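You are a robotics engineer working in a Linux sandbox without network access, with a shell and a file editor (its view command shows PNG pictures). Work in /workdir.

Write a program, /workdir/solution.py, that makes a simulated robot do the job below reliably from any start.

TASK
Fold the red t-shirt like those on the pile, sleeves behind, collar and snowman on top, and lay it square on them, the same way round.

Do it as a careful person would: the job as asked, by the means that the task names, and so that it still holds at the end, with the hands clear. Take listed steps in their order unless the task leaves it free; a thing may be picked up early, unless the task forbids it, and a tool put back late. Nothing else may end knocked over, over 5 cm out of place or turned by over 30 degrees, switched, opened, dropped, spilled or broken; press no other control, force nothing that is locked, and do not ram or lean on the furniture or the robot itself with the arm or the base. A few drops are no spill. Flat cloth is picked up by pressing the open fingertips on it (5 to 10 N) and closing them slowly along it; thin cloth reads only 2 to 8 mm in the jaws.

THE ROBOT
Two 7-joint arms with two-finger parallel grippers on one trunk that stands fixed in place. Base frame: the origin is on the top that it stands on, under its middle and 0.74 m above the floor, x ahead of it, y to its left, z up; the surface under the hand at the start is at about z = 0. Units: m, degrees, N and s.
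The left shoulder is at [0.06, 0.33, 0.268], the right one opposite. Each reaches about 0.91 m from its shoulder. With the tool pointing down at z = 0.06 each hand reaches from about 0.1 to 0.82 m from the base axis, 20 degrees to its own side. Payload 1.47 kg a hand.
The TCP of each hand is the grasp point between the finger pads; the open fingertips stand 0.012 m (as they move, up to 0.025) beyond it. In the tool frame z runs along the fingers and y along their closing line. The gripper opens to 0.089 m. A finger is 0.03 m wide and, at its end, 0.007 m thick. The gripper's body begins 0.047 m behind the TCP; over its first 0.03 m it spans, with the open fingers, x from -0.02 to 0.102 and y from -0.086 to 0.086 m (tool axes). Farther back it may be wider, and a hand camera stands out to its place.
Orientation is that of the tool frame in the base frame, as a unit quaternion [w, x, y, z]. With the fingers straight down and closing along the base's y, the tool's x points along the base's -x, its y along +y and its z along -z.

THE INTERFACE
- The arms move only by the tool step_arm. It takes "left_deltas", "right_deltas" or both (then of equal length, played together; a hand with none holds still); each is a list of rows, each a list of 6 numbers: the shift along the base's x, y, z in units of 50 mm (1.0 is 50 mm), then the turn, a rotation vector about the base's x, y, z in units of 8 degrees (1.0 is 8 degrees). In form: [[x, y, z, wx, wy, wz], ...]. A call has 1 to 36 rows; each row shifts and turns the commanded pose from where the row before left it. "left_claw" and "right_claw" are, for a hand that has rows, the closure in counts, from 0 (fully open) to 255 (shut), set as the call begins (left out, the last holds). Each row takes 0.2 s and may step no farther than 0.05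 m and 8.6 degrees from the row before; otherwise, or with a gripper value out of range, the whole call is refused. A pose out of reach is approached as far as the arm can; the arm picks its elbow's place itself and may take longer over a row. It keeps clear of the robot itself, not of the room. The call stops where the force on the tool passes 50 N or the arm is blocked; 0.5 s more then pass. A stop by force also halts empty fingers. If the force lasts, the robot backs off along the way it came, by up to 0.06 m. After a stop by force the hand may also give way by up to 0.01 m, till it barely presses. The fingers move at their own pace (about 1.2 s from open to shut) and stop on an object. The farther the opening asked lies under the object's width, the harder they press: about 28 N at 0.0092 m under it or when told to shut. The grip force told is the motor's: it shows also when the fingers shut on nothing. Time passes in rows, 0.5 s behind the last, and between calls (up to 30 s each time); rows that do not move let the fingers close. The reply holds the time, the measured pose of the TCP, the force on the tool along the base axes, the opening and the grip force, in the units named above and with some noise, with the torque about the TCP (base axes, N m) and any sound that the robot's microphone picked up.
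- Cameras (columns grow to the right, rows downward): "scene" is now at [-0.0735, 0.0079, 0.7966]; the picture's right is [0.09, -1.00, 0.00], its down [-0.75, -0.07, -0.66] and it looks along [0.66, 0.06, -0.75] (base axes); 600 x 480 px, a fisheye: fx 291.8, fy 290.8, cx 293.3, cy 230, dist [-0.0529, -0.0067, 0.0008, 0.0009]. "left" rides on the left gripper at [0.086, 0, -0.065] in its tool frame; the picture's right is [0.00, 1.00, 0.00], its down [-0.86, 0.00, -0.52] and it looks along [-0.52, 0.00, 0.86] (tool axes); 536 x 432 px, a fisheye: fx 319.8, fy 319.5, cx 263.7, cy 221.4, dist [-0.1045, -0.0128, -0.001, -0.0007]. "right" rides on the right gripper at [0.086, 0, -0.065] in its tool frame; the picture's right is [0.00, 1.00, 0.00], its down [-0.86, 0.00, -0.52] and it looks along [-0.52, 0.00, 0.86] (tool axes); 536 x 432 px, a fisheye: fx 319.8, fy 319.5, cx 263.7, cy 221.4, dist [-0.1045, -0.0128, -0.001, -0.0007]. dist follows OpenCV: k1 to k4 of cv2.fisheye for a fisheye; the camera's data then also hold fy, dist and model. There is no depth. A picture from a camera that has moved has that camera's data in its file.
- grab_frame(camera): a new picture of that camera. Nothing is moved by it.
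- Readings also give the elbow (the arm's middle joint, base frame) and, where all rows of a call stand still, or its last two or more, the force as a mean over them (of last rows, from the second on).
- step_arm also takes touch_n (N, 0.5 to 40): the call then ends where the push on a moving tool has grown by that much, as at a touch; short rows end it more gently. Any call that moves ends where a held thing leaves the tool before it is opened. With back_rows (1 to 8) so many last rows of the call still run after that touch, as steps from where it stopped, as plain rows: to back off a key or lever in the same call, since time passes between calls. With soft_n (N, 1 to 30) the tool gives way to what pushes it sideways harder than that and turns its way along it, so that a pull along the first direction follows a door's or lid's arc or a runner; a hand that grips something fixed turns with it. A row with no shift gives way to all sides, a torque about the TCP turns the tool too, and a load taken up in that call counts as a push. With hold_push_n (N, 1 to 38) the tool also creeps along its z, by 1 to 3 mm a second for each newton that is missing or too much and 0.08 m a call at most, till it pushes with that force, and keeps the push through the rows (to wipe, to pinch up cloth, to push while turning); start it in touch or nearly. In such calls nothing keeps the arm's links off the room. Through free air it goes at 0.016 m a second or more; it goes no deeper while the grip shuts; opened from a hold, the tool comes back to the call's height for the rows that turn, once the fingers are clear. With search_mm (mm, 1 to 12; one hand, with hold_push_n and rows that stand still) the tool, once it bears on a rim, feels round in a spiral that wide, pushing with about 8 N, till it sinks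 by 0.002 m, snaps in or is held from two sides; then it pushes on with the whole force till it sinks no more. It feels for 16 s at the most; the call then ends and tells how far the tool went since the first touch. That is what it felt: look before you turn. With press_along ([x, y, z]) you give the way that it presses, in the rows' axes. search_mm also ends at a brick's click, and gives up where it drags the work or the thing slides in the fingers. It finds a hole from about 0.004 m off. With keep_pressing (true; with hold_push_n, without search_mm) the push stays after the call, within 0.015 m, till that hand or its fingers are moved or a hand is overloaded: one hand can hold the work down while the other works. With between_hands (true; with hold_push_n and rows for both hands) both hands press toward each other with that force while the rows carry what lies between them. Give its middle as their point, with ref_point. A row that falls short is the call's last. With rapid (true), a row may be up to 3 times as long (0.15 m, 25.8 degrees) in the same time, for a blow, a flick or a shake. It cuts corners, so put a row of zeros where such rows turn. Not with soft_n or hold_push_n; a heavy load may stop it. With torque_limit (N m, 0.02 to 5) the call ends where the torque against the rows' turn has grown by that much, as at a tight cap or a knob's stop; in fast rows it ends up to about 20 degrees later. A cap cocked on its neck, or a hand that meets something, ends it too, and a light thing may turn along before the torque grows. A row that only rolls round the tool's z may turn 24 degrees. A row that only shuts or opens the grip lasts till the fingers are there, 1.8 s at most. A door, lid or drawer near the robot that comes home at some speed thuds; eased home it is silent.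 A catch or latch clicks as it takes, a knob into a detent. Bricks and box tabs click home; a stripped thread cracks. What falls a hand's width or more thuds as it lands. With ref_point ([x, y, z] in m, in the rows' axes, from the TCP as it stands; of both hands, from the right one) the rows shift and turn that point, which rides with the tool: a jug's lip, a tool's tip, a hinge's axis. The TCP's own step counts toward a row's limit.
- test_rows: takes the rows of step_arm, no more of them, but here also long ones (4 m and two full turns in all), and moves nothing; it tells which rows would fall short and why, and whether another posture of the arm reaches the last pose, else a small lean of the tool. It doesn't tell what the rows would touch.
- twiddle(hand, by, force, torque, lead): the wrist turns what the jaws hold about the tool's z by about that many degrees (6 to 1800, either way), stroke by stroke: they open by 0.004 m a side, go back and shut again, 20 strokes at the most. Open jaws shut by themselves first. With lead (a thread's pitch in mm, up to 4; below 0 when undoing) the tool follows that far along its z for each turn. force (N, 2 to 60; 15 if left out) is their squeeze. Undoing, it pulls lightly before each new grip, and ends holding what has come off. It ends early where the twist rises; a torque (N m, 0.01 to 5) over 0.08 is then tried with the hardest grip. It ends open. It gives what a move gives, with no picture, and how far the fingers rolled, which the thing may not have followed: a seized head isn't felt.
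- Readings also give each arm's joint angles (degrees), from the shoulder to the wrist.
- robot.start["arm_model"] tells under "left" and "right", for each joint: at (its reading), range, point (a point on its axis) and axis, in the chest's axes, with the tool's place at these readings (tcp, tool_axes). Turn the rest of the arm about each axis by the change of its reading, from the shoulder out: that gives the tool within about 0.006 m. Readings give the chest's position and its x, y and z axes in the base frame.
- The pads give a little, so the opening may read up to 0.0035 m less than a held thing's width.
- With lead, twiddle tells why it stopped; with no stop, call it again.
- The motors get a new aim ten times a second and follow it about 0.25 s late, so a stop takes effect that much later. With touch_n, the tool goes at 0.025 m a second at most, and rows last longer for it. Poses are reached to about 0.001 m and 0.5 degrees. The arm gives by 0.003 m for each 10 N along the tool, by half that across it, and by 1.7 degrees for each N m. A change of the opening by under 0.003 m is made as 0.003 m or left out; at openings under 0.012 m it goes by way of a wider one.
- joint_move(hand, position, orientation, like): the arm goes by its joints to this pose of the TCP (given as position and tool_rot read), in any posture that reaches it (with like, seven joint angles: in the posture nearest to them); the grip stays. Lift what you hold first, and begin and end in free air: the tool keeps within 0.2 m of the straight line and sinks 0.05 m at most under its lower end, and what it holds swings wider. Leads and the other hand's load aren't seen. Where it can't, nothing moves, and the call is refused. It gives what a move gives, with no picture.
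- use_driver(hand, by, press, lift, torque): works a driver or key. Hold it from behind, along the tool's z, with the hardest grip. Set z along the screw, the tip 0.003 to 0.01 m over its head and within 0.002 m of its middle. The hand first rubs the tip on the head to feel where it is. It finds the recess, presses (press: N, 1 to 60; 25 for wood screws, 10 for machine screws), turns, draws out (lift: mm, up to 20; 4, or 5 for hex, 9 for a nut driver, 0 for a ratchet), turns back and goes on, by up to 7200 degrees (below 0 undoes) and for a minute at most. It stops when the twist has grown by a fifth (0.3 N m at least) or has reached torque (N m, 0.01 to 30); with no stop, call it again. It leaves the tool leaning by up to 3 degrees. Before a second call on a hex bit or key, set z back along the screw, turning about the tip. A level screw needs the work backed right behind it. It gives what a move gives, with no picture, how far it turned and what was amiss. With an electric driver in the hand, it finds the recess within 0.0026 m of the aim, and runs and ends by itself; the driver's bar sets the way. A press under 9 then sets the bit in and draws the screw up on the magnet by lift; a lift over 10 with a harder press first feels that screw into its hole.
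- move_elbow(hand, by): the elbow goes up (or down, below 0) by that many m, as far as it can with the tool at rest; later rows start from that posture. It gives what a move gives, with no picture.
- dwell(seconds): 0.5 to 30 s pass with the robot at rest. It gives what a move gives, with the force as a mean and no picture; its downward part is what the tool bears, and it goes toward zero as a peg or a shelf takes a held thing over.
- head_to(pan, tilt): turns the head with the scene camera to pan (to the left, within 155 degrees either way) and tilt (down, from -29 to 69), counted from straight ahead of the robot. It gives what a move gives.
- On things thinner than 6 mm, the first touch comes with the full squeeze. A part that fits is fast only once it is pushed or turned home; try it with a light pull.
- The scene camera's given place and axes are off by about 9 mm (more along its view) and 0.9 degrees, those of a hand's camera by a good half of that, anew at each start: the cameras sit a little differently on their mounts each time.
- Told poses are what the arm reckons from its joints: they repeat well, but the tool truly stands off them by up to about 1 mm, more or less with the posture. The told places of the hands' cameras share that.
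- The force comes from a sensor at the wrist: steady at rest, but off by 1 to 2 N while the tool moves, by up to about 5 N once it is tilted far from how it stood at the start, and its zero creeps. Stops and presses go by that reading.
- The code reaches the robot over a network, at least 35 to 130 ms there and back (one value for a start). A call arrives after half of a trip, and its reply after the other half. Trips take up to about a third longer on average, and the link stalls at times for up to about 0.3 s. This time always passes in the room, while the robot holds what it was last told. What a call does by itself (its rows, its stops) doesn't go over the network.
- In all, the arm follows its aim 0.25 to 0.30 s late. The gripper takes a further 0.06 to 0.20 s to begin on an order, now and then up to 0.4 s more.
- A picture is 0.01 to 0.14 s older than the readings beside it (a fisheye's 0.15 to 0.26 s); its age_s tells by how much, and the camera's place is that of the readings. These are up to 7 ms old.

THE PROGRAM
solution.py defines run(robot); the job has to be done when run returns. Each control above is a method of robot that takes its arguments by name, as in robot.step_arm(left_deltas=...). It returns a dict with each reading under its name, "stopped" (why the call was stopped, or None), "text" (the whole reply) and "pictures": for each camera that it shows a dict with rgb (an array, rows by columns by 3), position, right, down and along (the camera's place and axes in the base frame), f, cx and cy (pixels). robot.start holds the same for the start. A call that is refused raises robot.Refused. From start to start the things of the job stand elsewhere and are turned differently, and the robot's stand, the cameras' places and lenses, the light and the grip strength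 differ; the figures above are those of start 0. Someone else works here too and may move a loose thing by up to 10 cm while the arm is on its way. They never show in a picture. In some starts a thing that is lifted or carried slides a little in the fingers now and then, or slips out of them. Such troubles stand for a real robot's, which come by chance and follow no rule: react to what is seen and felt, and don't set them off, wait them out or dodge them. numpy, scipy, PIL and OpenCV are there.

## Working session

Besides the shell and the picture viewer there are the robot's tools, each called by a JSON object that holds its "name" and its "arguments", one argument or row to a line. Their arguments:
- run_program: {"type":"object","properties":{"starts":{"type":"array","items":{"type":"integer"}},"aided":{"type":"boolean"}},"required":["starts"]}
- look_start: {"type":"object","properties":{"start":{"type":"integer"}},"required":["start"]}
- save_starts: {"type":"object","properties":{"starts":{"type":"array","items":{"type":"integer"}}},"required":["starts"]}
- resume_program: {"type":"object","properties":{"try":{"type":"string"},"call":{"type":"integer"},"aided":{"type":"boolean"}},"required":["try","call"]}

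Start 0 reads:
time: 0.0
left_position: [0.4458, 0.1244, 0.2391]
left_tool_rot: [0.0, 0.0, 1.0, 0.0]
left_force: [0.0, 0.0, 0.0]
left_torque: [0.0, 0.0, 0.0]
left_gripper_width: 0.0888
left_grip_force: 0.0
left_joint angles: [40.3, -6.7, -11.7, 122.3, -1.5, 64.3, -150.7]
left_elbow: [0.08, 0.327, 0.5648]
right_position: [0.3812, -0.2617, 0.2995]
right_tool_rot: [0.0, 0.0, 1.0, 0.0]
right_force: [0.0, 0.0, 0.0]
right_torque: [0.0, 0.0, 0.0]
right_gripper_width: 0.0888
right_grip_force: 0.2
right_joint angles: [72.4, -45.1, -42.9, 130.9, -28.9, 86.0, -138.6]
right_elbow: [0.0391, -0.5131, 0.502]
chest position: [-0.0002, -0.0001, 0.268]
chest axes: [[1.0, -0.0002, 0.0], [0.0002, 1.0, 0.0], [0.0, 0.0, 1.0]]
head pan, tilt: [5.2, 48.5]
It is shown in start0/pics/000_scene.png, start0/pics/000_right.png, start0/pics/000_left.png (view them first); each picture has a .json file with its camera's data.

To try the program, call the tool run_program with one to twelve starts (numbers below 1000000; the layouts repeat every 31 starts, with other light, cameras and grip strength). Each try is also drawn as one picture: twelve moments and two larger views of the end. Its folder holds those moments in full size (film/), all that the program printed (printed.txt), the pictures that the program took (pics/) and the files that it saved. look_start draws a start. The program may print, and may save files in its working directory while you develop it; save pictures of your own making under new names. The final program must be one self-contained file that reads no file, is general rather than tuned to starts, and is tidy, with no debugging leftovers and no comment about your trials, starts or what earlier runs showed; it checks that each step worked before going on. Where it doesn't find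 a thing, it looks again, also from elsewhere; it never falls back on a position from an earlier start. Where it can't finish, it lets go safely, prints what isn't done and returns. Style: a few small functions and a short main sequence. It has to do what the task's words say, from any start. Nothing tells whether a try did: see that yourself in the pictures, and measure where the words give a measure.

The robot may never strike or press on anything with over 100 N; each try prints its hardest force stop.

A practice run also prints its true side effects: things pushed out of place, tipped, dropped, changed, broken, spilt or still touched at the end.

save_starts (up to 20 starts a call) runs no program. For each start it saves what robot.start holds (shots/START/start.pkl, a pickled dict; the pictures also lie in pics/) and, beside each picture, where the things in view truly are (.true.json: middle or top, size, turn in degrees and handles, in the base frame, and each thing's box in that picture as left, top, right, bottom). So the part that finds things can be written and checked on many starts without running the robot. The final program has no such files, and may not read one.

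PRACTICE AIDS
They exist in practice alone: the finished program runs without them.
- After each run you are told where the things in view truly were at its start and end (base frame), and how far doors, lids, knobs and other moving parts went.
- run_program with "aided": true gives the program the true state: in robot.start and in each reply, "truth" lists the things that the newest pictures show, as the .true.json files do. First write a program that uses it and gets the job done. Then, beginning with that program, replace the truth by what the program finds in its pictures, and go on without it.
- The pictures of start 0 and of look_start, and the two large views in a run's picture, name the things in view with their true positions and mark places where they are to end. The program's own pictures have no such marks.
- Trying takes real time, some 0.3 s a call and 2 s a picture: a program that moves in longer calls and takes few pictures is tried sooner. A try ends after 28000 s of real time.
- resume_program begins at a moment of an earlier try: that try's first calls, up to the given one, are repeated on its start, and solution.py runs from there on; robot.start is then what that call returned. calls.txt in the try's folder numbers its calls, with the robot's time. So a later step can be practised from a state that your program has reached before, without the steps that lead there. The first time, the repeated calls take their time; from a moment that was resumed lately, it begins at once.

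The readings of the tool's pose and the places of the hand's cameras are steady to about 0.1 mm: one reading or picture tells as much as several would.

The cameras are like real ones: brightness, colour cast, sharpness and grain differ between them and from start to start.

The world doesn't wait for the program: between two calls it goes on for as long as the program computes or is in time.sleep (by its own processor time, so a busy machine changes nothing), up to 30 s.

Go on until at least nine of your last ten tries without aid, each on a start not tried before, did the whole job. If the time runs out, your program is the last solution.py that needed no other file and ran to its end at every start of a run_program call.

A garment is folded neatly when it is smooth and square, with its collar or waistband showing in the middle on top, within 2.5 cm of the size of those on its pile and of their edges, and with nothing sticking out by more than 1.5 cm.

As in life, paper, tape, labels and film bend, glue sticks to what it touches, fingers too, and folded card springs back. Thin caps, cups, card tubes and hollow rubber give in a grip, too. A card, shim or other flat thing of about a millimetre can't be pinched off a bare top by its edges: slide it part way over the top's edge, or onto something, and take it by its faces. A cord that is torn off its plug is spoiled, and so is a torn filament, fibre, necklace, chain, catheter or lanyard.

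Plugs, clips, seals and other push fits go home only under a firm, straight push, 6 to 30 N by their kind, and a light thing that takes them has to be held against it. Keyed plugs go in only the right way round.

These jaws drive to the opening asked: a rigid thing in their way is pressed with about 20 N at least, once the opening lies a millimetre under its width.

```bash
cd /workdir; ls -laR . | head -50; cat start0/pics/*.json; nproc; free -g; python3 -V; pip list 2>/dev/null
```

```text
.:
total 16
drwxr-xr-x  4 agent agent 4096 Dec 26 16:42 .
drwxr-xr-x 22 root  root  4096 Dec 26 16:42 ..
drwxr-xr-x  2 agent agent 4096 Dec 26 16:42 pics
drwxr-xr-x  3 agent agent 4096 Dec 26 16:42 start0

./pics:
total 8
drwxr-xr-x 2 agent agent 4096 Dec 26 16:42 .
drwxr-xr-x 4 agent agent 4096 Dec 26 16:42 ..

./start0:
total 12
drwxr-xr-x 3 agent agent 4096 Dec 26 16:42 .
drwxr-xr-x 4 agent agent 4096 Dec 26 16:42 ..
drwxr-xr-x 2 agent agent 4096 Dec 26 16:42 pics

./start0/pics:
total 948
drwxr-xr-x 2 agent agent   4096 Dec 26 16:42 .
drwxr-xr-x 3 agent agent   4096 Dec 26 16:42 ..
-rw-r--r-- 1 agent agent    273 Jan  1  1970 000_left.json
-rw-r--r-- 1 agent agent 243597 Jan  1  1970 000_left.png
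-rw-r--r-- 1 agent agent    274 Jan  1  1970 000_right.json
-rw-r--r-- 1 agent agent 291141 Jan  1  1970 000_right.png
-rw-r--r-- 1 agent agent    276 Jan  1  1970 000_scene.json
-rw-r--r-- 1 agent agent 406175 Jan  1  1970 000_scene.png
{"position": [0.3597, 0.1237, 0.3039], "right": [0.0011, 1.0, 0.0005], "down": [0.8561, -0.0012, 0.5168], "along": [0.5168, -0.0002, -0.8561], "f": 319.8, "cx": 263.7, "cy": 221.4, "fy": 319.5, "dist": [-0.1045, -0.0128, -0.001, -0.0007], "model": "fisheye", "age_s": 0.19}{"position": [0.2944, -0.2615, 0.3638], "right": [0.0007, 1.0, 0.0005], "down": [0.8556, -0.0009, 0.5177], "along": [0.5177, 0.0001, -0.8556], "f": 319.8, "cx": 263.7, "cy": 221.4, "fy": 319.5, "dist": [-0.1045, -0.0128, -0.001, -0.0007], "model": "fisheye", "age_s": 0.218}{"position": [-0.0735, 0.0079, 0.7966], "right": [0.0905, -0.9959, 0.0], "down": [-0.7462, -0.0678, -0.6623], "along": [0.6596, 0.0599, -0.7493], "f": 291.8, "cx": 293.3, "cy": 230.0, "fy": 290.8, "dist": [-0.0529, -0.0067, 0.0008, 0.0009], "model": "fisheye", "age_s": 0.196}2
               total        used        free      shared  buff/cache   available
Mem:               3           0           3           0           0           3
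Swap:              0           0           0
Python 3.13.15
```

View /workdir/start0/pics/000_scene.png

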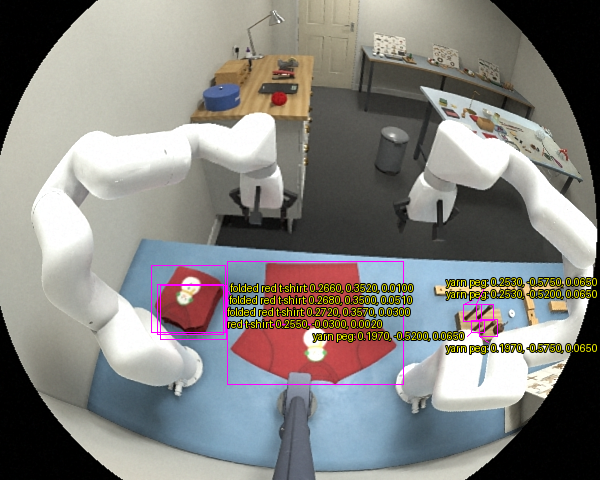

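View /workdir/start0/pics/000_right.png

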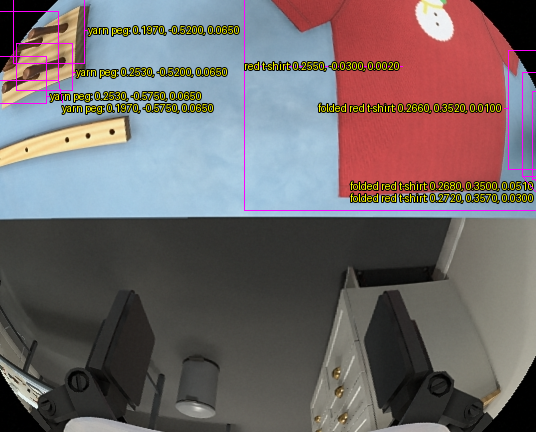

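View /workdir/start0/pics/000_left.png

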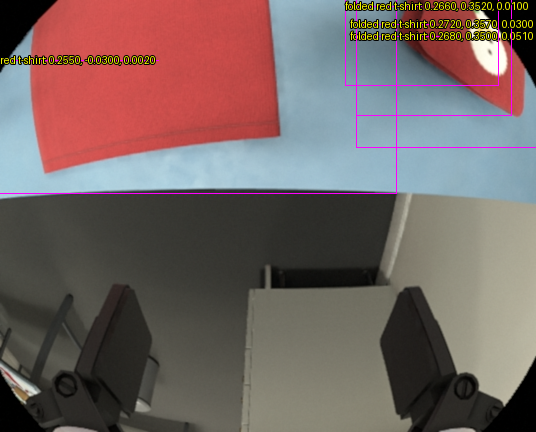

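{"name": "save_starts", "arguments": {
  "starts": [0,1,2,3,4,5,6,7,8,9,10,11,12,13,14,15]
}}

```text
shots/0: start.pkl, pics/000_scene.true.json, pics/000_right.true.json, pics/000_left.true.json
shots/1: start.pkl, pics/000_scene.true.json, pics/000_right.true.json, pics/000_left.true.json
shots/2: start.pkl, pics/000_scene.true.json, pics/000_right.true.json, pics/000_left.true.json
shots/3: start.pkl, pics/000_scene.true.json, pics/000_right.true.json, pics/000_left.true.json
shots/4: start.pkl, pics/000_scene.true.json, pics/000_right.true.json, pics/000_left.true.json
shots/5: start.pkl, pics/000_scene.true.json, pics/000_right.true.json, pics/000_left.true.json
shots/6: start.pkl, pics/000_scene.true.json, pics/000_right.true.json, pics/000_left.true.json
shots/7: start.pkl, pics/000_scene.true.json, pics/000_right.true.json, pics/000_left.true.json
shots/8: start.pkl, pics/000_scene.true.json, pics/000_right.true.json, pics/000_left.true.json
shots/9: start.pkl, pics/000_scene.true.json, pics/000_right.true.json, pics/000_left.true.json
shots/10: start.pkl, pics/000_scene.true.json, pics/000_right.true.json, pics/000_left.true.json
shots/11: start.pkl, pics/000_scene.true.json, pics/000_right.true.json, pics/000_left.true.json
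shots/12: start.pkl, pics/000_scene.true.json, pics/000_right.true.json, pics/000_left.true.json
shots/13: start.pkl, pics/000_scene.true.json, pics/000_right.true.json, pics/000_left.true.json
shots/14: start.pkl, pics/000_scene.true.json, pics/000_right.true.json, pics/000_left.true.json
shots/15: start.pkl, pics/000_scene.true.json, pics/000_right.true.json, pics/000_left.true.json
```

{"name": "look_start", "arguments": {
  "start": 1
}}

```text
time: 0.0
left_position: [0.3955, 0.2404, 0.2831]
left_tool_rot: [0.0, 0.0, 1.0, 0.0]
left_force: [0.0, 0.0, 0.0]
left_torque: [0.0, 0.0, 0.0]
left_gripper_width: 0.0889
left_grip_force: 0.2
left_joint angles: [36.2, -27.0, -17.6, 132.3, -8.2, 73.8, -157.3]
left_elbow: [-0.0022, 0.3951, 0.552]
right_position: [0.3803, -0.0926, 0.3074]
right_tool_rot: [0.0, 0.0, 1.0, 0.0]
right_force: [0.0, 0.0, 0.0]
right_torque: [0.0, 0.0, 0.0]
right_gripper_width: 0.0889
right_grip_force: 0.1
right_joint angles: [49.7, -16.0, -11.5, 120.0, -3.2, 75.7, -140.6]
right_elbow: [0.0479, -0.36, 0.5639]
chest position: [0.0, -0.0001, 0.2681]
chest axes: [[1.0, -0.0002, 0.0], [0.0002, 1.0, 0.0], [0.0, 0.0, 1.0]]
head pan, tilt: [27.7, 66.8]
pictures: runs/002_start1/pics/000_scene.png, runs/002_start1/pics/000_right.png, runs/002_start1/pics/000_left.png
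```

```bash
cd /workdir; cat shots/0/pics/000_scene.true.json; echo; python3 -c "
import pickle,numpy as np,json
d=pickle.load(open('shots/0/start.pkl','rb'))
for k,v in d.items():
    if k=='pictures':
        for c,p in v.items(): print(c,{a:(b.shape if hasattr(b,'shape') else b) for a,b in p.items()})
    else: print(k,repr(v))
"; python3 -c "
import importlib.metadata as m
print([(d.name,d.version) for d in m.distributions()])"
python3 -c "
import json,pickle
for i in range(16):
    t=json.load(open(f'shots/{i}/pics/000_scene.true.json'))
    d=pickle.load(open(f'shots/{i}/start.pkl','rb'))
    print(i,d['head pan, tilt'],d['chest position'],d['pictures']['scene']['position'])
    for o in (t if isinstance(t,list) else t['things']):
        if 'shirt' in str(o): print('   ',o)
"
```

```text
{"time_s": 0.0, "things": [{"name": "red t-shirt", "centre": [0.255, -0.03, 0.002], "corners": [[0.473, -0.163, 0.002], [0.446, 0.137, 0.003], [0.134, 0.19, 0.003], [0.174, -0.269, 0.003]], "top_z": 0.008, "own_corners": [[0.473, -0.163, 0.002], [0.446, 0.137, 0.003], [0.134, 0.19, 0.003], [0.174, -0.269, 0.003]], "lies_open": 1.0, "neck": [0.076, -0.046, 0.002], "box": [227, 261, 403, 384]}, {"name": "folded red t-shirt", "centre": [0.268, 0.35, 0.051], "size": [0.18, 0.199, 0.02], "yaw": 76.0, "tilt": 0, "foot_top_z": [0.041, 0.061], "box": [151, 265, 225, 332]}, {"name": "folded red t-shirt", "centre": [0.272, 0.357, 0.03], "size": [0.18, 0.199, 0.02], "yaw": 78.0, "tilt": 0, "foot_top_z": [0.018, 0.043], "box": [157, 284, 223, 334]}, {"name": "yarn peg", "centre": [0.253, -0.52, 0.065], "size": [0.016, 0.016, 0.098], "yaw": 90.0, "tilt": 0, "foot_top_z": [0.016, 0.114], "box": [463, 304, 481, 321]}, {"name": "folded red t-shirt", "centre": [0.266, 0.352, 0.01], "size": [0.18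, 0.199, 0.02], "yaw": 75.0, "tilt": 0, "foot_top_z": [-0.002, 0.022], "box": [160, 285, 226, 339]}, {"name": "yarn peg", "centre": [0.197, -0.52, 0.065], "size": [0.016, 0.016, 0.098], "yaw": 90.0, "tilt": 0, "foot_top_z": [0.016, 0.114], "box": [471, 320, 484, 332]}, {"name": "yarn peg", "centre": [0.253, -0.575, 0.065], "size": [0.016, 0.016, 0.098], "yaw": 90.0, "tilt": 0, "foot_top_z": [0.016, 0.114], "box": [476, 304, 493, 320]}, {"name": "yarn peg", "centre": [0.197, -0.575, 0.065], "size": [0.016, 0.016, 0.098], "yaw": 90.0, "tilt": 0, "foot_top_z": [0.016, 0.114], "box": [479, 319, 497, 336]}]}
stopped None
text 'time: 0.0\nleft_position: [0.4458, 0.1244, 0.2391]\nleft_tool_rot: [0.0, 0.0, 1.0, 0.0]\nleft_force: [0.0, 0.0, 0.0]\nleft_torque: [0.0, 0.0, 0.0]\nleft_gripper_width: 0.0888\nleft_grip_force: 0.0\nleft_joint angles: [40.3, -6.7, -11.7, 122.3, -1.5, 64.3, -150.7]\nleft_elbow: [0.08, 0.327, 0.5648]\nright_position: [0.3812, -0.2617, 0.2995]\nright_tool_rot: [0.0, 0.0, 1.0, 0.0]\nright_force: [0.0, 0.0, 0.0]\nright_torque: [0.0, 0.0, 0.0]\nright_gripper_width: 0.0888\nright_grip_force: 0.2\nright_joint angles: [72.4, -45.1, -42.9, 130.9, -28.9, 86.0, -138.6]\nright_elbow: [0.0391, -0.5131, 0.502]\nchest position: [-0.0002, -0.0001, 0.268]\nchest axes: [[1.0, -0.0002, 0.0], [0.0002, 1.0, 0.0], [0.0, 0.0, 1.0]]\nhead pan, tilt: [5.2, 48.5]'
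time 0.0
left_position [0.4458, 0.1244, 0.2391]
left_tool_rot [0.0, 0.0, 1.0, 0.0]
left_force [0.0, 0.0, 0.0]
left_torque [0.0, 0.0, 0.0]
left_gripper_width 0.0888
left_grip_force 0.0
left_joint angles [40.3, -6.7, -11.7, 122.3, -1.5, 64.3, -150.7]
left_elbow [0.08, 0.327, 0.5648]
right_position [0.3812, -0.2617, 0.2995]
right_tool_rot [0.0, 0.0, 1.0, 0.0]
right_force [0.0, 0.0, 0.0]
right_torque [0.0, 0.0, 0.0]
right_gripper_width 0.0888
right_grip_force 0.2
right_joint angles [72.4, -45.1, -42.9, 130.9, -28.9, 86.0, -138.6]
right_elbow [0.0391, -0.5131, 0.502]
chest position [-0.0002, -0.0001, 0.268]
chest axes [[1.0, -0.0002, 0.0], [0.0002, 1.0, 0.0], [0.0, 0.0, 1.0]]
head pan, tilt [5.2, 48.5]
scene {'position': (3,), 'right': (3,), 'down': (3,), 'along': (3,), 'f': 291.8, 'cx': 293.3, 'cy': 230.0, 'fy': 290.8, 'dist': (4,), 'model': 'fisheye', 'age_s': 0.196, 'rgb': (480, 600, 3)}
right {'position': (3,), 'right': (3,), 'down': (3,), 'along': (3,), 'f': 319.8, 'cx': 263.7, 'cy': 221.4, 'fy': 319.5, 'dist': (4,), 'model': 'fisheye', 'age_s': 0.218, 'rgb': (432, 536, 3)}
left {'position': (3,), 'right': (3,), 'down': (3,), 'along': (3,), 'f': 319.8, 'cx': 263.7, 'cy': 221.4, 'fy': 319.5, 'dist': (4,), 'model': 'fisheye', 'age_s': 0.19, 'rgb': (432, 536, 3)}
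arm_model {'left': {'at': [40.27, -6.66, -11.73, 122.27, -1.49, 64.28, -150.75], 'range': [[-175.0, 175.0], [-116.0, 118.0], [-175.0, 175.0], [-3.0, 181.0], [-175.0, 175.0], [-95.0, 178.0], [-175.0, 175.0]], 'point': [[0.06, 0.33, 0.0], [0.06, 0.33, 0.0], [0.0341, 0.3519, 0.2911], [0.0799, 0.3271, 0.297], [0.3794, 0.1616, 0.218], [0.3794, 0.1616, 0.218], [0.4457, 0.1245, 0.121]], 'axis': [[0.0, 0.0, -1.0], [0.6463, 0.763, 0.0], [0.0884, -0.0749, -0.9933], [0.4788, 0.8776, -0.0236], [-0.7858, 0.4403, 0.4343], [0.4888, 0.8724, -0.0001], [0.0003, -0.0001, 1.0]], 'slides': [False, False, False, False, False, False, False], 'tcp': [0.4456, 0.1245, -0.0288], 'tool_axes': [[-1.0, 0.0002, 0.0003], [0.0002, 1.0, 0.0001], [-0.0003, 0.0001, -1.0]]}, 'right': {'at': [72.43, -45.15, -42.87, 130.87, -28.93, 86.02, -138.63], 'range': [[-175.0, 175.0], [-116.0, 118.0], [-175.0, 175.0], [-3.0, 181.0], [-175.0, 175.0], [-95.0, 178.0], [-175.0, 175.0]], 'point': [[0.06, -0.33, 0.0], [0.06, -0.33, 0.0], [-0.0027, -0.528, 0.2067], [0.0395, -0.5129, 0.234], [0.3242, -0.3121, 0.2782], [0.3242, -0.3121, 0.2782], [0.3812, -0.2618, 0.1812]], 'axis': [[0.0, 0.0, 1.0], [-0.9533, 0.3019, 0.0], [-0.214, -0.6758, 0.7053], [-0.5539, 0.6787, 0.4823], [0.7485, 0.6596, -0.0686], [-0.6612, 0.7502, -0.0003], [0.0008, 0.0002, -1.0]], 'slides': [False, False, False, False, False, False, False], 'tcp': [0.3814, -0.2617, 0.0314], 'tool_axes': [[-1.0, -0.0004, -0.0008], [-0.0004, 1.0, 0.0002], [0.0008, 0.0002, -1.0]]}}
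[('opencv-python-headless', '4.12.0.88'), ('PyOpenGL', '3.1.10'), ('scipy', '1.16.1'), ('pillow', '12.3.0'), ('fsspec', '2024.12.0'), ('numpy', '2.3.5'), ('absl-py', '2.2.2'), ('glfw', '2.10.0'), ('mujoco', '3.10.0'), ('etils', '1.12.0'), ('typing_extensions', '4.15.0'), ('importlib_resources', '6.4.4'), ('zipp', '3.21.0')]
0 [5.2, 48.5] [-0.0002, -0.0001, 0.268] [-0.0735  0.0079  0.7966]
    {'name': 'red t-shirt', 'centre': [0.255, -0.03, 0.002], 'corners': [[0.473, -0.163, 0.002], [0.446, 0.137, 0.003], [0.134, 0.19, 0.003], [0.174, -0.269, 0.003]], 'top_z': 0.008, 'own_corners': [[0.473, -0.163, 0.002], [0.446, 0.137, 0.003], [0.134, 0.19, 0.003], [0.174, -0.269, 0.003]], 'lies_open': 1.0, 'neck': [0.076, -0.046, 0.002], 'box': [227, 261, 403, 384]}
    {'name': 'folded red t-shirt', 'centre': [0.268, 0.35, 0.051], 'size': [0.18, 0.199, 0.02], 'yaw': 76.0, 'tilt': 0, 'foot_top_z': [0.041, 0.061], 'box': [151, 265, 225, 332]}
    {'name': 'folded red t-shirt', 'centre': [0.272, 0.357, 0.03], 'size': [0.18, 0.199, 0.02], 'yaw': 78.0, 'tilt': 0, 'foot_top_z': [0.018, 0.043], 'box': [157, 284, 223, 334]}
    {'name': 'folded red t-shirt', 'centre': [0.266, 0.352, 0.01], 'size': [0.18, 0.199, 0.02], 'yaw': 75.0, 'tilt': 0, 'foot_top_z': [-0.002, 0.022], 'box': [160, 285, 226, 339]}
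1 [27.7, 66.8] [0.0, -0.0001, 0.2681] [-0.1038  0.0295  0.7723]
    {'name': 'red t-shirt', 'centre': [0.255, 0.02, 0.002], 'corners': [[0.473, -0.113, 0.002], [0.446, 0.187, 0.003], [0.134, 0.24, 0.003], [0.174, -0.219, 0.003]], 'top_z': 0.008, 'own_corners': [[0.473, -0.113, 0.002], [0.446, 0.187, 0.003], [0.134, 0.24, 0.003], [0.174, -0.219, 0.003]], 'lies_open': 1.0, 'neck': [0.076, 0.004, 0.002], 'box': [265, 165, 417, 304]}
    {'name': 'folded red t-shirt', 'centre': [0.25, 0.424, 0.051], 'size': [0.18, 0.199, 0.02], 'yaw': 70.0, 'tilt': 0, 'foot_top_z': [0.041, 0.061], 'box': [197, 142, 269, 205]}
    {'name': 'folded red t-shirt', 'centre': [0.256, 0.431, 0.03], 'size': [0.18, 0.199, 0.02], 'yaw': 71.0, 'tilt': 0, 'foot_top_z': [0.018, 0.043], 'box': [228, 175, 269, 206]}
    {'name': 'folded red t-shirt', 'centre': [0.25, 0.427, 0.01], 'size': [0.18, 0.199, 0.02], 'yaw': 68.0, 'tilt': 0, 'foot_top_z': [-0.002, 0.022], 'box': [228, 178, 269, 212]}
2 [-22.5, 61.6] [0.0001, -0.0002, 0.2682] [-0.0946 -0.0271  0.7785]
    {'name': 'red t-shirt', 'centre': [0.255, -0.03, 0.002], 'corners': [[0.473, -0.163, 0.002], [0.446, 0.137, 0.003], [0.134, 0.19, 0.003], [0.174, -0.269, 0.003]], 'top_z': 0.008, 'own_corners': [[0.473, -0.163, 0.002], [0.446, 0.137, 0.003], [0.134, 0.19, 0.003], [0.174, -0.269, 0.003]], 'lies_open': 1.0, 'neck': [0.076, -0.046, 0.002], 'box': [186, 190, 336, 324]}
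    {'name': 'folded red t-shirt', 'centre': [0.281, 0.327, 0.051], 'size': [0.18, 0.199, 0.02], 'yaw': 79.0, 'tilt': 0, 'foot_top_z': [0.041, 0.061], 'box': [110, 251, 165, 321]}
    {'name': 'folded red t-shirt', 'centre': [0.284, 0.334, 0.03], 'size': [0.18, 0.199, 0.02], 'yaw': 80.0, 'tilt': 0, 'foot_top_z': [0.018, 0.043], 'box': [113, 259, 166, 322]}
    {'name': 'folded red t-shirt', 'centre': [0.278, 0.329, 0.01], 'size': [0.18, 0.199, 0.02], 'yaw': 78.0, 'tilt': 0, 'foot_top_z': [-0.002, 0.022], 'box': [119, 257, 170, 325]}
3 [26.0, 62.9] [-0.0001, -0.0001, 0.2678] [-0.0979  0.0304  0.7769]
    {'name': 'red t-shirt', 'centre': [0.255, -0.03, 0.002], 'corners': [[0.473, -0.163, 0.002], [0.446, 0.137, 0.003], [0.134, 0.19, 0.003], [0.174, -0.269, 0.003]], 'top_z': 0.008, 'own_corners': [[0.473, -0.163, 0.002], [0.446, 0.137, 0.003], [0.134, 0.19, 0.003], [0.174, -0.269, 0.003]], 'lies_open': 1.0, 'neck': [0.076, -0.046, 0.002], 'box': [279, 197, 440, 341]}
    {'name': 'folded red t-shirt', 'centre': [0.285, 0.364, 0.051], 'size': [0.18, 0.199, 0.02], 'yaw': 90.0, 'tilt': 0, 'foot_top_z': [0.041, 0.061], 'box': [216, 168, 289, 231]}
    {'name': 'folded red t-shirt', 'centre': [0.285, 0.37, 0.03], 'size': [0.18, 0.199, 0.02], 'yaw': 91.0, 'tilt': 0, 'foot_top_z': [0.018, 0.043], 'box': [216, 208, 268, 233]}
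    {'name': 'folded red t-shirt', 'centre': [0.28, 0.364, 0.01], 'size': [0.18, 0.199, 0.02], 'yaw': 88.0, 'tilt': 0, 'foot_top_z': [-0.002, 0.022], 'box': [220, 195, 289, 238]}
4 [-42.0, 68.8] [-0.0001, -0.0, 0.2681] [-0.115  -0.0405  0.7703]
    {'name': 'red t-shirt', 'centre': [0.255, -0.03, 0.002], 'corners': [[0.473, -0.163, 0.002], [0.446, 0.137, 0.003], [0.134, 0.19, 0.003], [0.174, -0.269, 0.003]], 'top_z': 0.008, 'own_corners': [[0.473, -0.163, 0.002], [0.446, 0.137, 0.003], [0.134, 0.19, 0.003], [0.174, -0.269, 0.003]], 'lies_open': 1.0, 'neck': [0.076, -0.046, 0.002], 'box': [137, 165, 284, 325]}
    {'name': 'folded red t-shirt', 'centre': [0.309, 0.38, 0.051], 'size': [0.18, 0.199, 0.02], 'yaw': 96.0, 'tilt': 0, 'foot_top_z': [0.041, 0.061], 'box': [69, 268, 130, 351]}
    {'name': 'folded red t-shirt', 'centre': [0.309, 0.384, 0.03], 'size': [0.18, 0.199, 0.02], 'yaw': 97.0, 'tilt': 0, 'foot_top_z': [0.018, 0.043], 'box': [87, 275, 132, 353]}
    {'name': 'folded red t-shirt', 'centre': [0.304, 0.377, 0.01], 'size': [0.18, 0.199, 0.02], 'yaw': 94.0, 'tilt': 0, 'foot_top_z': [-0.002, 0.022], 'box': [94, 274, 137, 352]}
5 [10.8, 54.6] [0.0, -0.0, 0.268] [-0.0762  0.0161  0.7797]
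    {'name': 'red t-shirt', 'centre': [0.255, -0.03, 0.002], 'corners': [[0.473, -0.163, 0.002], [0.446, 0.137, 0.003], [0.134, 0.19, 0.003], [0.174, -0.269, 0.003]], 'top_z': 0.008, 'own_corners': [[0.473, -0.163, 0.002], [0.446, 0.137, 0.003], [0.134, 0.19, 0.003], [0.174, -0.269, 0.003]], 'lies_open': 1.0, 'neck': [0.076, -0.046, 0.002], 'box': [248, 230, 413, 356]}
    {'name': 'folded red t-shirt', 'centre': [0.314, 0.307, 0.051], 'size': [0.18, 0.199, 0.02], 'yaw': 64.0, 'tilt': 0, 'foot_top_z': [0.041, 0.061], 'box': [195, 218, 264, 281]}
    {'name': 'folded red t-shirt', 'centre': [0.322, 0.313, 0.03], 'size': [0.18, 0.199, 0.02], 'yaw': 65.0, 'tilt': 0, 'foot_top_z': [0.018, 0.043], 'box': [197, 249, 260, 282]}
    {'name': 'folded red t-shirt', 'centre': [0.315, 0.31, 0.01], 'size': [0.18, 0.199, 0.02], 'yaw': 62.0, 'tilt': 0, 'foot_top_z': [-0.002, 0.022], 'box': [198, 247, 266, 287]}
6 [-20.8, 47.3] [0.0, -0.0, 0.2681] [-0.0778 -0.0313  0.7984]
    {'name': 'red t-shirt', 'centre': [0.255, -0.03, 0.002], 'corners': [[0.473, -0.163, 0.002], [0.446, 0.137, 0.003], [0.134, 0.19, 0.003], [0.174, -0.269, 0.003]], 'top_z': 0.008, 'own_corners': [[0.473, -0.163, 0.002], [0.446, 0.137, 0.003], [0.134, 0.19, 0.003], [0.174, -0.269, 0.003]], 'lies_open': 1.0, 'neck': [0.076, -0.046, 0.002], 'box': [178, 269, 344, 402]}
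    {'name': 'folded red t-shirt', 'centre': [0.364, 0.334, 0.051], 'size': [0.18, 0.199, 0.02], 'yaw': 88.0, 'tilt': 0, 'foot_top_z': [0.041, 0.061], 'box': [104, 296, 165, 368]}
    {'name': 'folded red t-shirt', 'centre': [0.365, 0.341, 0.03], 'size': [0.18, 0.199, 0.02], 'yaw': 89.0, 'tilt': 0, 'foot_top_z': [0.018, 0.043], 'box': [108, 307, 166, 370]}
    {'name': 'folded red t-shirt', 'centre': [0.36, 0.335, 0.01], 'size': [0.18, 0.199, 0.02], 'yaw': 86.0, 'tilt': 0, 'foot_top_z': [-0.002, 0.022], 'box': [112, 304, 170, 373]}
7 [-6.8, 53.9] [-0.0, -0.0001, 0.268] [-0.0797 -0.0097  0.7887]
    {'name': 'red t-shirt', 'centre': [0.255, -0.03, 0.002], 'corners': [[0.473, -0.163, 0.002], [0.446, 0.137, 0.003], [0.134, 0.19, 0.003], [0.174, -0.269, 0.003]], 'top_z': 0.008, 'own_corners': [[0.473, -0.163, 0.002], [0.446, 0.137, 0.003], [0.134, 0.19, 0.003], [0.174, -0.269, 0.003]], 'lies_open': 1.0, 'neck': [0.076, -0.046, 0.002], 'box': [211, 233, 378, 356]}
    {'name': 'folded red t-shirt', 'centre': [0.322, 0.289, 0.051], 'size': [0.18, 0.199, 0.02], 'yaw': 83.0, 'tilt': 0, 'foot_top_z': [0.041, 0.061], 'box': [151, 251, 213, 312]}
    {'name': 'folded red t-shirt', 'centre': [0.325, 0.296, 0.03], 'size': [0.18, 0.199, 0.02], 'yaw': 84.0, 'tilt': 0, 'foot_top_z': [0.018, 0.043], 'box': [152, 261, 213, 315]}
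    {'name': 'folded red t-shirt', 'centre': [0.319, 0.29, 0.01], 'size': [0.18, 0.199, 0.02], 'yaw': 81.0, 'tilt': 0, 'foot_top_z': [-0.002, 0.022], 'box': [159, 262, 217, 319]}
8 [-17.9, 47.1] [0.0, 0.0002, 0.2679] [-0.076  -0.0271  0.7987]
    {'name': 'red t-shirt', 'centre': [0.255, -0.03, 0.002], 'corners': [[0.473, -0.163, 0.002], [0.446, 0.137, 0.003], [0.134, 0.19, 0.003], [0.174, -0.269, 0.003]], 'top_z': 0.008, 'own_corners': [[0.473, -0.163, 0.002], [0.446, 0.137, 0.003], [0.134, 0.19, 0.003], [0.174, -0.269, 0.003]], 'lies_open': 1.0, 'neck': [0.076, -0.046, 0.002], 'box': [186, 267, 352, 397]}
    {'name': 'folded red t-shirt', 'centre': [0.293, 0.384, 0.051], 'size': [0.18, 0.199, 0.02], 'yaw': 88.0, 'tilt': 0, 'foot_top_z': [0.041, 0.061], 'box': [98, 310, 163, 386]}
    {'name': 'folded red t-shirt', 'centre': [0.293, 0.391, 0.03], 'size': [0.18, 0.199, 0.02], 'yaw': 89.0, 'tilt': 0, 'foot_top_z': [0.018, 0.043], 'box': [101, 316, 163, 388]}
    {'name': 'folded red t-shirt', 'centre': [0.288, 0.385, 0.01], 'size': [0.18, 0.199, 0.02], 'yaw': 87.0, 'tilt': 0, 'foot_top_z': [-0.002, 0.022], 'box': [107, 318, 169, 391]}
9 [-9.6, 52.2] [0.0001, -0.0, 0.2681] [-0.0784 -0.0138  0.7911]
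    {'name': 'red t-shirt', 'centre': [0.255, -0.03, 0.002], 'corners': [[0.473, -0.163, 0.002], [0.446, 0.137, 0.003], [0.134, 0.19, 0.003], [0.174, -0.269, 0.003]], 'top_z': 0.008, 'own_corners': [[0.473, -0.163, 0.002], [0.446, 0.137, 0.003], [0.134, 0.19, 0.003], [0.174, -0.269, 0.003]], 'lies_open': 1.0, 'neck': [0.076, -0.046, 0.002], 'box': [198, 239, 366, 364]}
    {'name': 'folded red t-shirt', 'centre': [0.318, 0.307, 0.051], 'size': [0.18, 0.199, 0.02], 'yaw': 115.0, 'tilt': 0, 'foot_top_z': [0.041, 0.061], 'box': [134, 259, 199, 330]}
    {'name': 'folded red t-shirt', 'centre': [0.317, 0.313, 0.03], 'size': [0.18, 0.199, 0.02], 'yaw': 116.0, 'tilt': 0, 'foot_top_z': [0.018, 0.043], 'box': [137, 288, 199, 334]}
    {'name': 'folded red t-shirt', 'centre': [0.314, 0.304, 0.01], 'size': [0.18, 0.199, 0.02], 'yaw': 113.0, 'tilt': 0, 'foot_top_z': [-0.002, 0.022], 'box': [149, 267, 204, 336]}
10 [-22.9, 57.4] [-0.0001, -0.0001, 0.268] [-0.0896 -0.0297  0.7838]
    {'name': 'red t-shirt', 'centre': [0.255, -0.03, 0.002], 'corners': [[0.473, -0.163, 0.002], [0.446, 0.137, 0.003], [0.134, 0.19, 0.003], [0.174, -0.269, 0.003]], 'top_z': 0.008, 'own_corners': [[0.473, -0.163, 0.002], [0.446, 0.137, 0.003], [0.134, 0.19, 0.003], [0.174, -0.269, 0.003]], 'lies_open': 1.0, 'neck': [0.076, -0.046, 0.002], 'box': [175, 212, 329, 350]}
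    {'name': 'folded red t-shirt', 'centre': [0.337, 0.364, 0.051], 'size': [0.18, 0.199, 0.02], 'yaw': 66.0, 'tilt': 0, 'foot_top_z': [0.041, 0.061], 'box': [89, 262, 149, 329]}
    {'name': 'folded red t-shirt', 'centre': [0.344, 0.37, 0.03], 'size': [0.18, 0.199, 0.02], 'yaw': 67.0, 'tilt': 0, 'foot_top_z': [0.018, 0.043], 'box': [97, 269, 150, 329]}
    {'name': 'folded red t-shirt', 'centre': [0.337, 0.367, 0.01], 'size': [0.18, 0.199, 0.02], 'yaw': 64.0, 'tilt': 0, 'foot_top_z': [-0.002, 0.022], 'box': [98, 272, 155, 334]}
11 [-6.5, 48.7] [-0.0, 0.0, 0.268] [-0.074  -0.0098  0.7963]
    {'name': 'red t-shirt', 'centre': [0.255, -0.03, 0.002], 'corners': [[0.473, -0.163, 0.002], [0.446, 0.137, 0.003], [0.134, 0.19, 0.003], [0.174, -0.269, 0.003]], 'top_z': 0.008, 'own_corners': [[0.473, -0.163, 0.002], [0.446, 0.137, 0.003], [0.134, 0.19, 0.003], [0.174, -0.269, 0.003]], 'lies_open': 1.0, 'neck': [0.076, -0.046, 0.002], 'box': [205, 265, 380, 389]}
    {'name': 'folded red t-shirt', 'centre': [0.315, 0.356, 0.051], 'size': [0.18, 0.199, 0.02], 'yaw': 89.0, 'tilt': 0, 'foot_top_z': [0.041, 0.061], 'box': [127, 284, 191, 350]}
    {'name': 'folded red t-shirt', 'centre': [0.316, 0.363, 0.03], 'size': [0.18, 0.199, 0.02], 'yaw': 90.0, 'tilt': 0, 'foot_top_z': [0.018, 0.043], 'box': [130, 292, 191, 352]}
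    {'name': 'folded red t-shirt', 'centre': [0.311, 0.357, 0.01], 'size': [0.18, 0.199, 0.02], 'yaw': 88.0, 'tilt': 0, 'foot_top_z': [-0.002, 0.022], 'box': [135, 292, 196, 355]}
12 [-4.5, 68.8] [0.0, 0.0001, 0.2679] [-0.0996 -0.0048  0.7702]
    {'name': 'red t-shirt', 'centre': [0.255, -0.03, 0.002], 'corners': [[0.473, -0.163, 0.002], [0.446, 0.137, 0.003], [0.134, 0.19, 0.003], [0.174, -0.269, 0.003]], 'top_z': 0.008, 'own_corners': [[0.473, -0.163, 0.002], [0.446, 0.137, 0.003], [0.134, 0.19, 0.003], [0.174, -0.269, 0.003]], 'lies_open': 1.0, 'neck': [0.076, -0.046, 0.002], 'box': [219, 146, 382, 270]}
    {'name': 'folded red t-shirt', 'centre': [0.369, 0.286, 0.051], 'size': [0.18, 0.199, 0.02], 'yaw': 94.0, 'tilt': 0, 'foot_top_z': [0.041, 0.061], 'box': [161, 150, 218, 210]}
    {'name': 'folded red t-shirt', 'centre': [0.369, 0.289, 0.03], 'size': [0.18, 0.199, 0.02], 'yaw': 95.0, 'tilt': 0, 'foot_top_z': [0.018, 0.043], 'box': [164, 192, 216, 212]}
    {'name': 'folded red t-shirt', 'centre': [0.364, 0.285, 0.01], 'size': [0.18, 0.199, 0.02], 'yaw': 93.0, 'tilt': 0, 'foot_top_z': [-0.002, 0.022], 'box': [167, 158, 221, 216]}
13 [-5.1, 54.6] [-0.0001, 0.0001, 0.2681] [-0.0804 -0.0071  0.7877]
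    {'name': 'red t-shirt', 'centre': [0.255, -0.03, 0.002], 'corners': [[0.473, -0.163, 0.002], [0.446, 0.137, 0.003], [0.134, 0.19, 0.003], [0.174, -0.269, 0.003]], 'top_z': 0.008, 'own_corners': [[0.473, -0.163, 0.002], [0.446, 0.137, 0.003], [0.134, 0.19, 0.003], [0.174, -0.269, 0.003]], 'lies_open': 1.0, 'neck': [0.076, -0.046, 0.002], 'box': [211, 225, 382, 349]}
    {'name': 'folded red t-shirt', 'centre': [0.322, 0.348, 0.051], 'size': [0.18, 0.199, 0.02], 'yaw': 96.0, 'tilt': 0, 'foot_top_z': [0.041, 0.061], 'box': [139, 239, 196, 301]}
    {'name': 'folded red t-shirt', 'centre': [0.322, 0.351, 0.03], 'size': [0.18, 0.199, 0.02], 'yaw': 97.0, 'tilt': 0, 'foot_top_z': [0.018, 0.043], 'box': [141, 245, 196, 304]}
    {'name': 'folded red t-shirt', 'centre': [0.317, 0.345, 0.01], 'size': [0.18, 0.199, 0.02], 'yaw': 94.0, 'tilt': 0, 'foot_top_z': [-0.002, 0.022], 'box': [148, 248, 200, 308]}
14 [1.6, 68.8] [-0.0001, 0.0001, 0.268] [-0.0995  0.0017  0.7703]
    {'name': 'red t-shirt', 'centre': [0.255, -0.03, 0.002], 'corners': [[0.473, -0.163, 0.002], [0.446, 0.137, 0.003], [0.134, 0.19, 0.003], [0.174, -0.269, 0.003]], 'top_z': 0.008, 'own_corners': [[0.473, -0.163, 0.002], [0.446, 0.137, 0.003], [0.134, 0.19, 0.003], [0.174, -0.269, 0.003]], 'lies_open': 1.0, 'neck': [0.076, -0.046, 0.002], 'box': [222, 151, 384, 270]}
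    {'name': 'folded red t-shirt', 'centre': [0.354, 0.3, 0.051], 'size': [0.18, 0.199, 0.02], 'yaw': 103.0, 'tilt': 0, 'foot_top_z': [0.041, 0.061], 'box': [168, 142, 226, 200]}
    {'name': 'folded red t-shirt', 'centre': [0.354, 0.303, 0.03], 'size': [0.18, 0.199, 0.02], 'yaw': 104.0, 'tilt': 0, 'foot_top_z': [0.018, 0.043], 'box': [169, 183, 224, 203]}
    {'name': 'folded red t-shirt', 'centre': [0.35, 0.296, 0.01], 'size': [0.18, 0.199, 0.02], 'yaw': 101.0, 'tilt': 0, 'foot_top_z': [-0.002, 0.022], 'box': [174, 152, 228, 207]}
15 [-25.5, 58.2] [0.0001, 0.0, 0.268] [-0.0919 -0.0324  0.7829]
    {'name': 'red t-shirt', 'centre': [0.255, -0.03, 0.002], 'corners': [[0.473, -0.163, 0.002], [0.446, 0.137, 0.003], [0.134, 0.19, 0.003], [0.174, -0.269, 0.003]], 'top_z': 0.008, 'own_corners': [[0.473, -0.163, 0.002], [0.446, 0.137, 0.003], [0.134, 0.19, 0.003], [0.174, -0.269, 0.003]], 'lies_open': 1.0, 'neck': [0.076, -0.046, 0.002], 'box': [174, 212, 327, 352]}
    {'name': 'folded red t-shirt', 'centre': [0.285, 0.386, 0.051], 'size': [0.18, 0.199, 0.02], 'yaw': 98.0, 'tilt': 0, 'foot_top_z': [0.041, 0.061], 'box': [86, 278, 147, 358]}
    {'name': 'folded red t-shirt', 'centre': [0.285, 0.39, 0.03], 'size': [0.18, 0.199, 0.02], 'yaw': 99.0, 'tilt': 0, 'foot_top_z': [0.018, 0.043], 'box': [94, 283, 149, 360]}
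    {'name': 'folded red t-shirt', 'centre': [0.28, 0.383, 0.01], 'size': [0.18, 0.199, 0.02], 'yaw': 97.0, 'tilt': 0, 'foot_top_z': [-0.002, 0.022], 'box': [99, 285, 153, 360]}
```

```bash
cd /workdir; mkdir -p tmp; python3 -c "
from PIL import Image
import pickle
for s in range(2):
  W=Image.new('RGB',(1800,1440))
  for i in range(9):
    k=s*9+i
    if k>15: break
    d=pickle.load(open(f'shots/{k}/start.pkl','rb'))
    W.paste(Image.fromarray(d['pictures']['scene']['rgb']),((i%3)*600,(i//3)*480))
  W.save(f'tmp/m{s}.png')
"
```

```text
(no output)
```

View /workdir/tmp/m0.png

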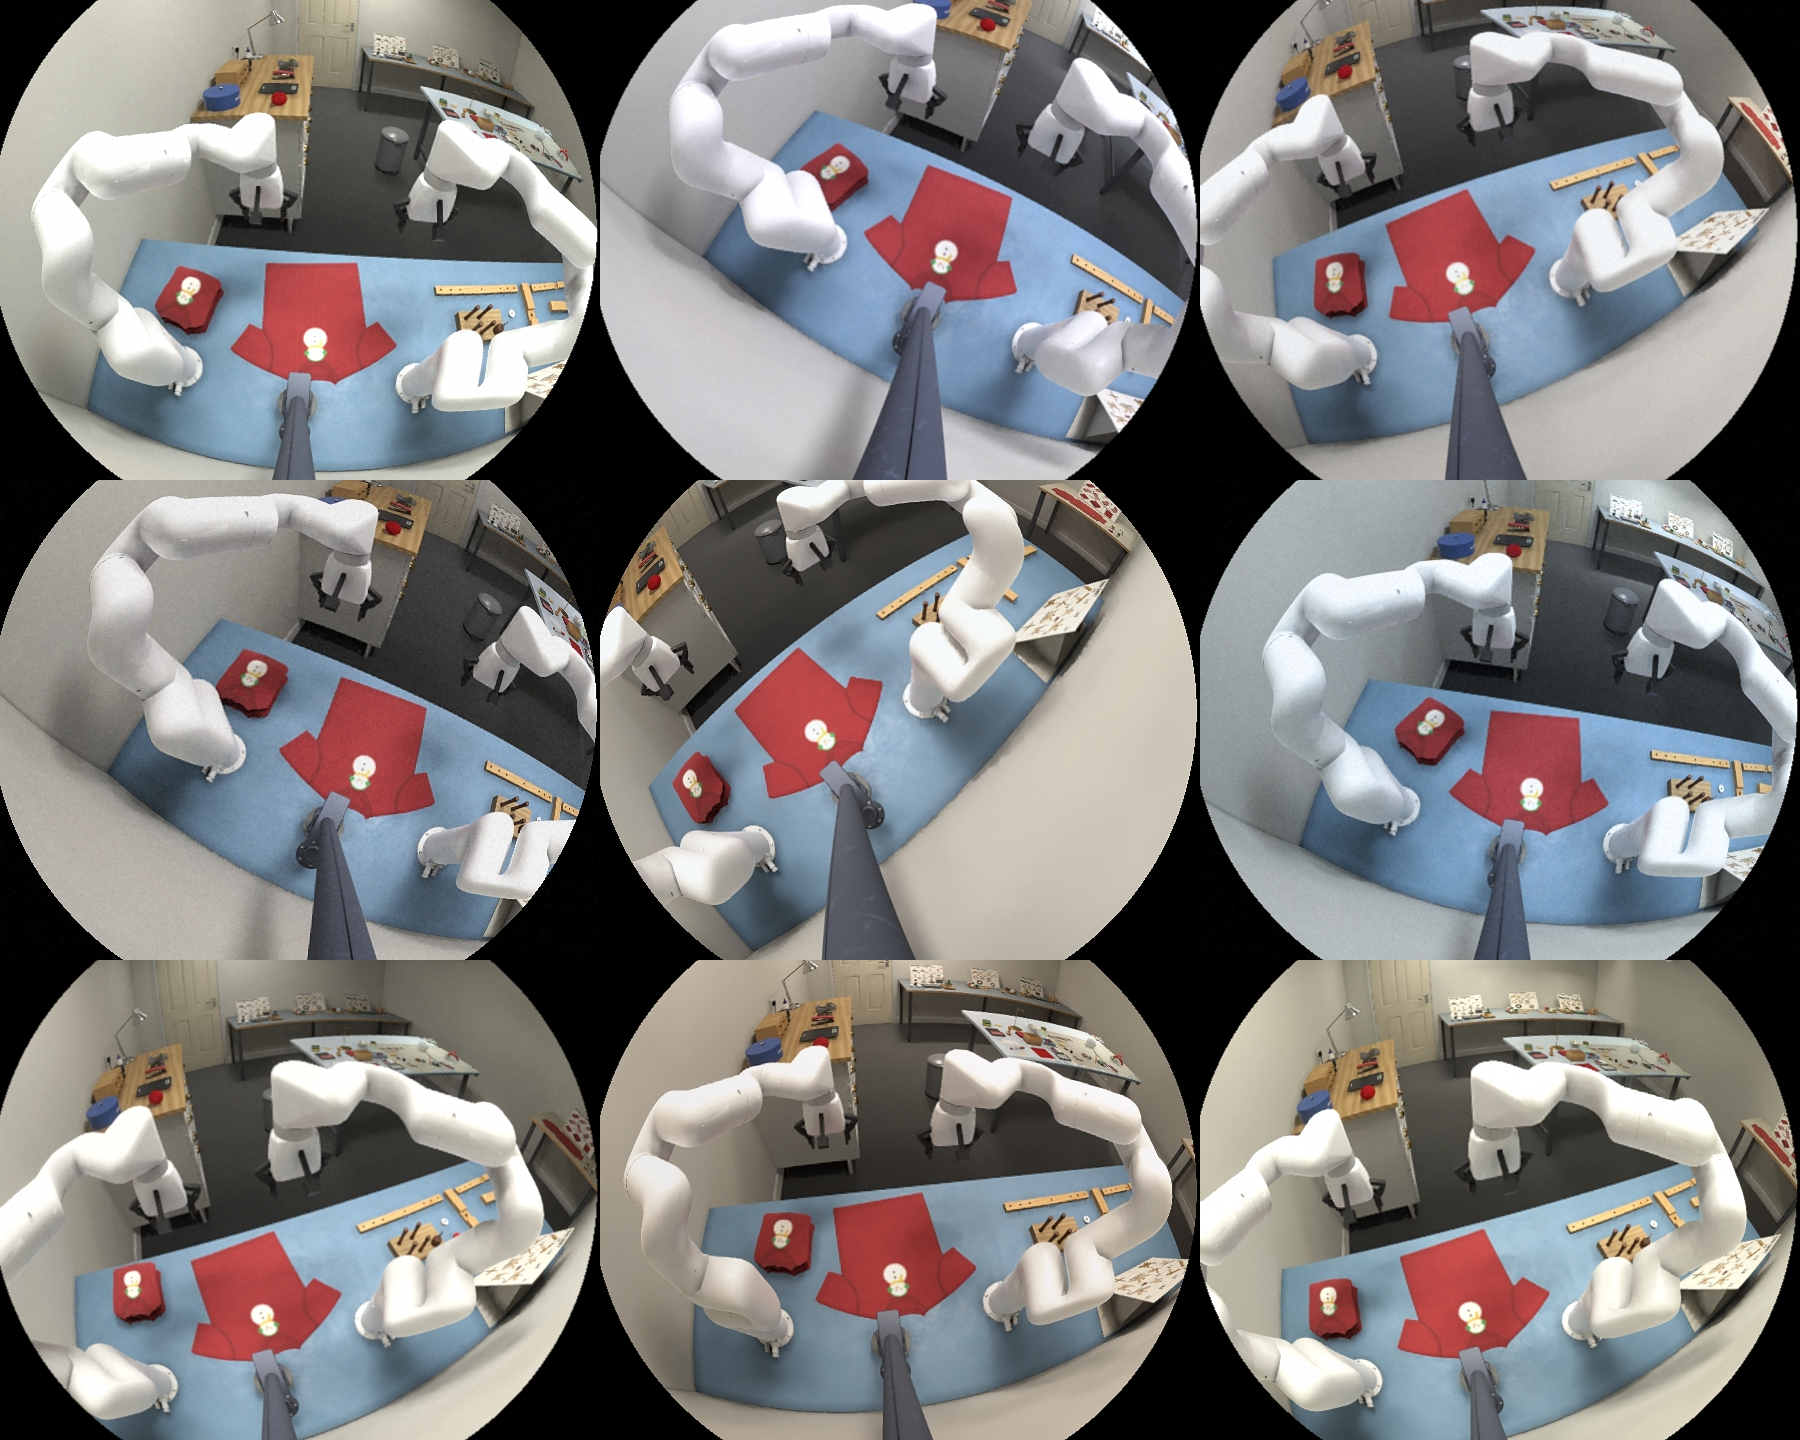

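{"name": "save_starts", "arguments": {
  "starts": [16,17,18,19,20,21,22,23,24,25,26,27,28,29,30,31]
}}

```text
shots/16: start.pkl, pics/000_scene.true.json, pics/000_right.true.json, pics/000_left.true.json
shots/17: start.pkl, pics/000_scene.true.json, pics/000_right.true.json, pics/000_left.true.json
shots/18: start.pkl, pics/000_scene.true.json, pics/000_right.true.json, pics/000_left.true.json
shots/19: start.pkl, pics/000_scene.true.json, pics/000_right.true.json, pics/000_left.true.json
shots/20: start.pkl, pics/000_scene.true.json, pics/000_right.true.json, pics/000_left.true.json
shots/21: start.pkl, pics/000_scene.true.json, pics/000_right.true.json, pics/000_left.true.json
shots/22: start.pkl, pics/000_scene.true.json, pics/000_right.true.json, pics/000_left.true.json
shots/23: start.pkl, pics/000_scene.true.json, pics/000_right.true.json, pics/000_left.true.json
shots/24: start.pkl, pics/000_scene.true.json, pics/000_right.true.json, pics/000_left.true.json
shots/25: start.pkl, pics/000_scene.true.json, pics/000_right.true.json, pics/000_left.true.json
shots/26: start.pkl, pics/000_scene.true.json, pics/000_right.true.json, pics/000_left.true.json
shots/27: start.pkl, pics/000_scene.true.json, pics/000_right.true.json, pics/000_left.true.json
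shots/28: start.pkl, pics/000_scene.true.json, pics/000_right.true.json, pics/000_left.true.json
shots/29: start.pkl, pics/000_scene.true.json, pics/000_right.true.json, pics/000_left.true.json
shots/30: start.pkl, pics/000_scene.true.json, pics/000_right.true.json, pics/000_left.true.json
shots/31: start.pkl, pics/000_scene.true.json, pics/000_right.true.json, pics/000_left.true.json
```

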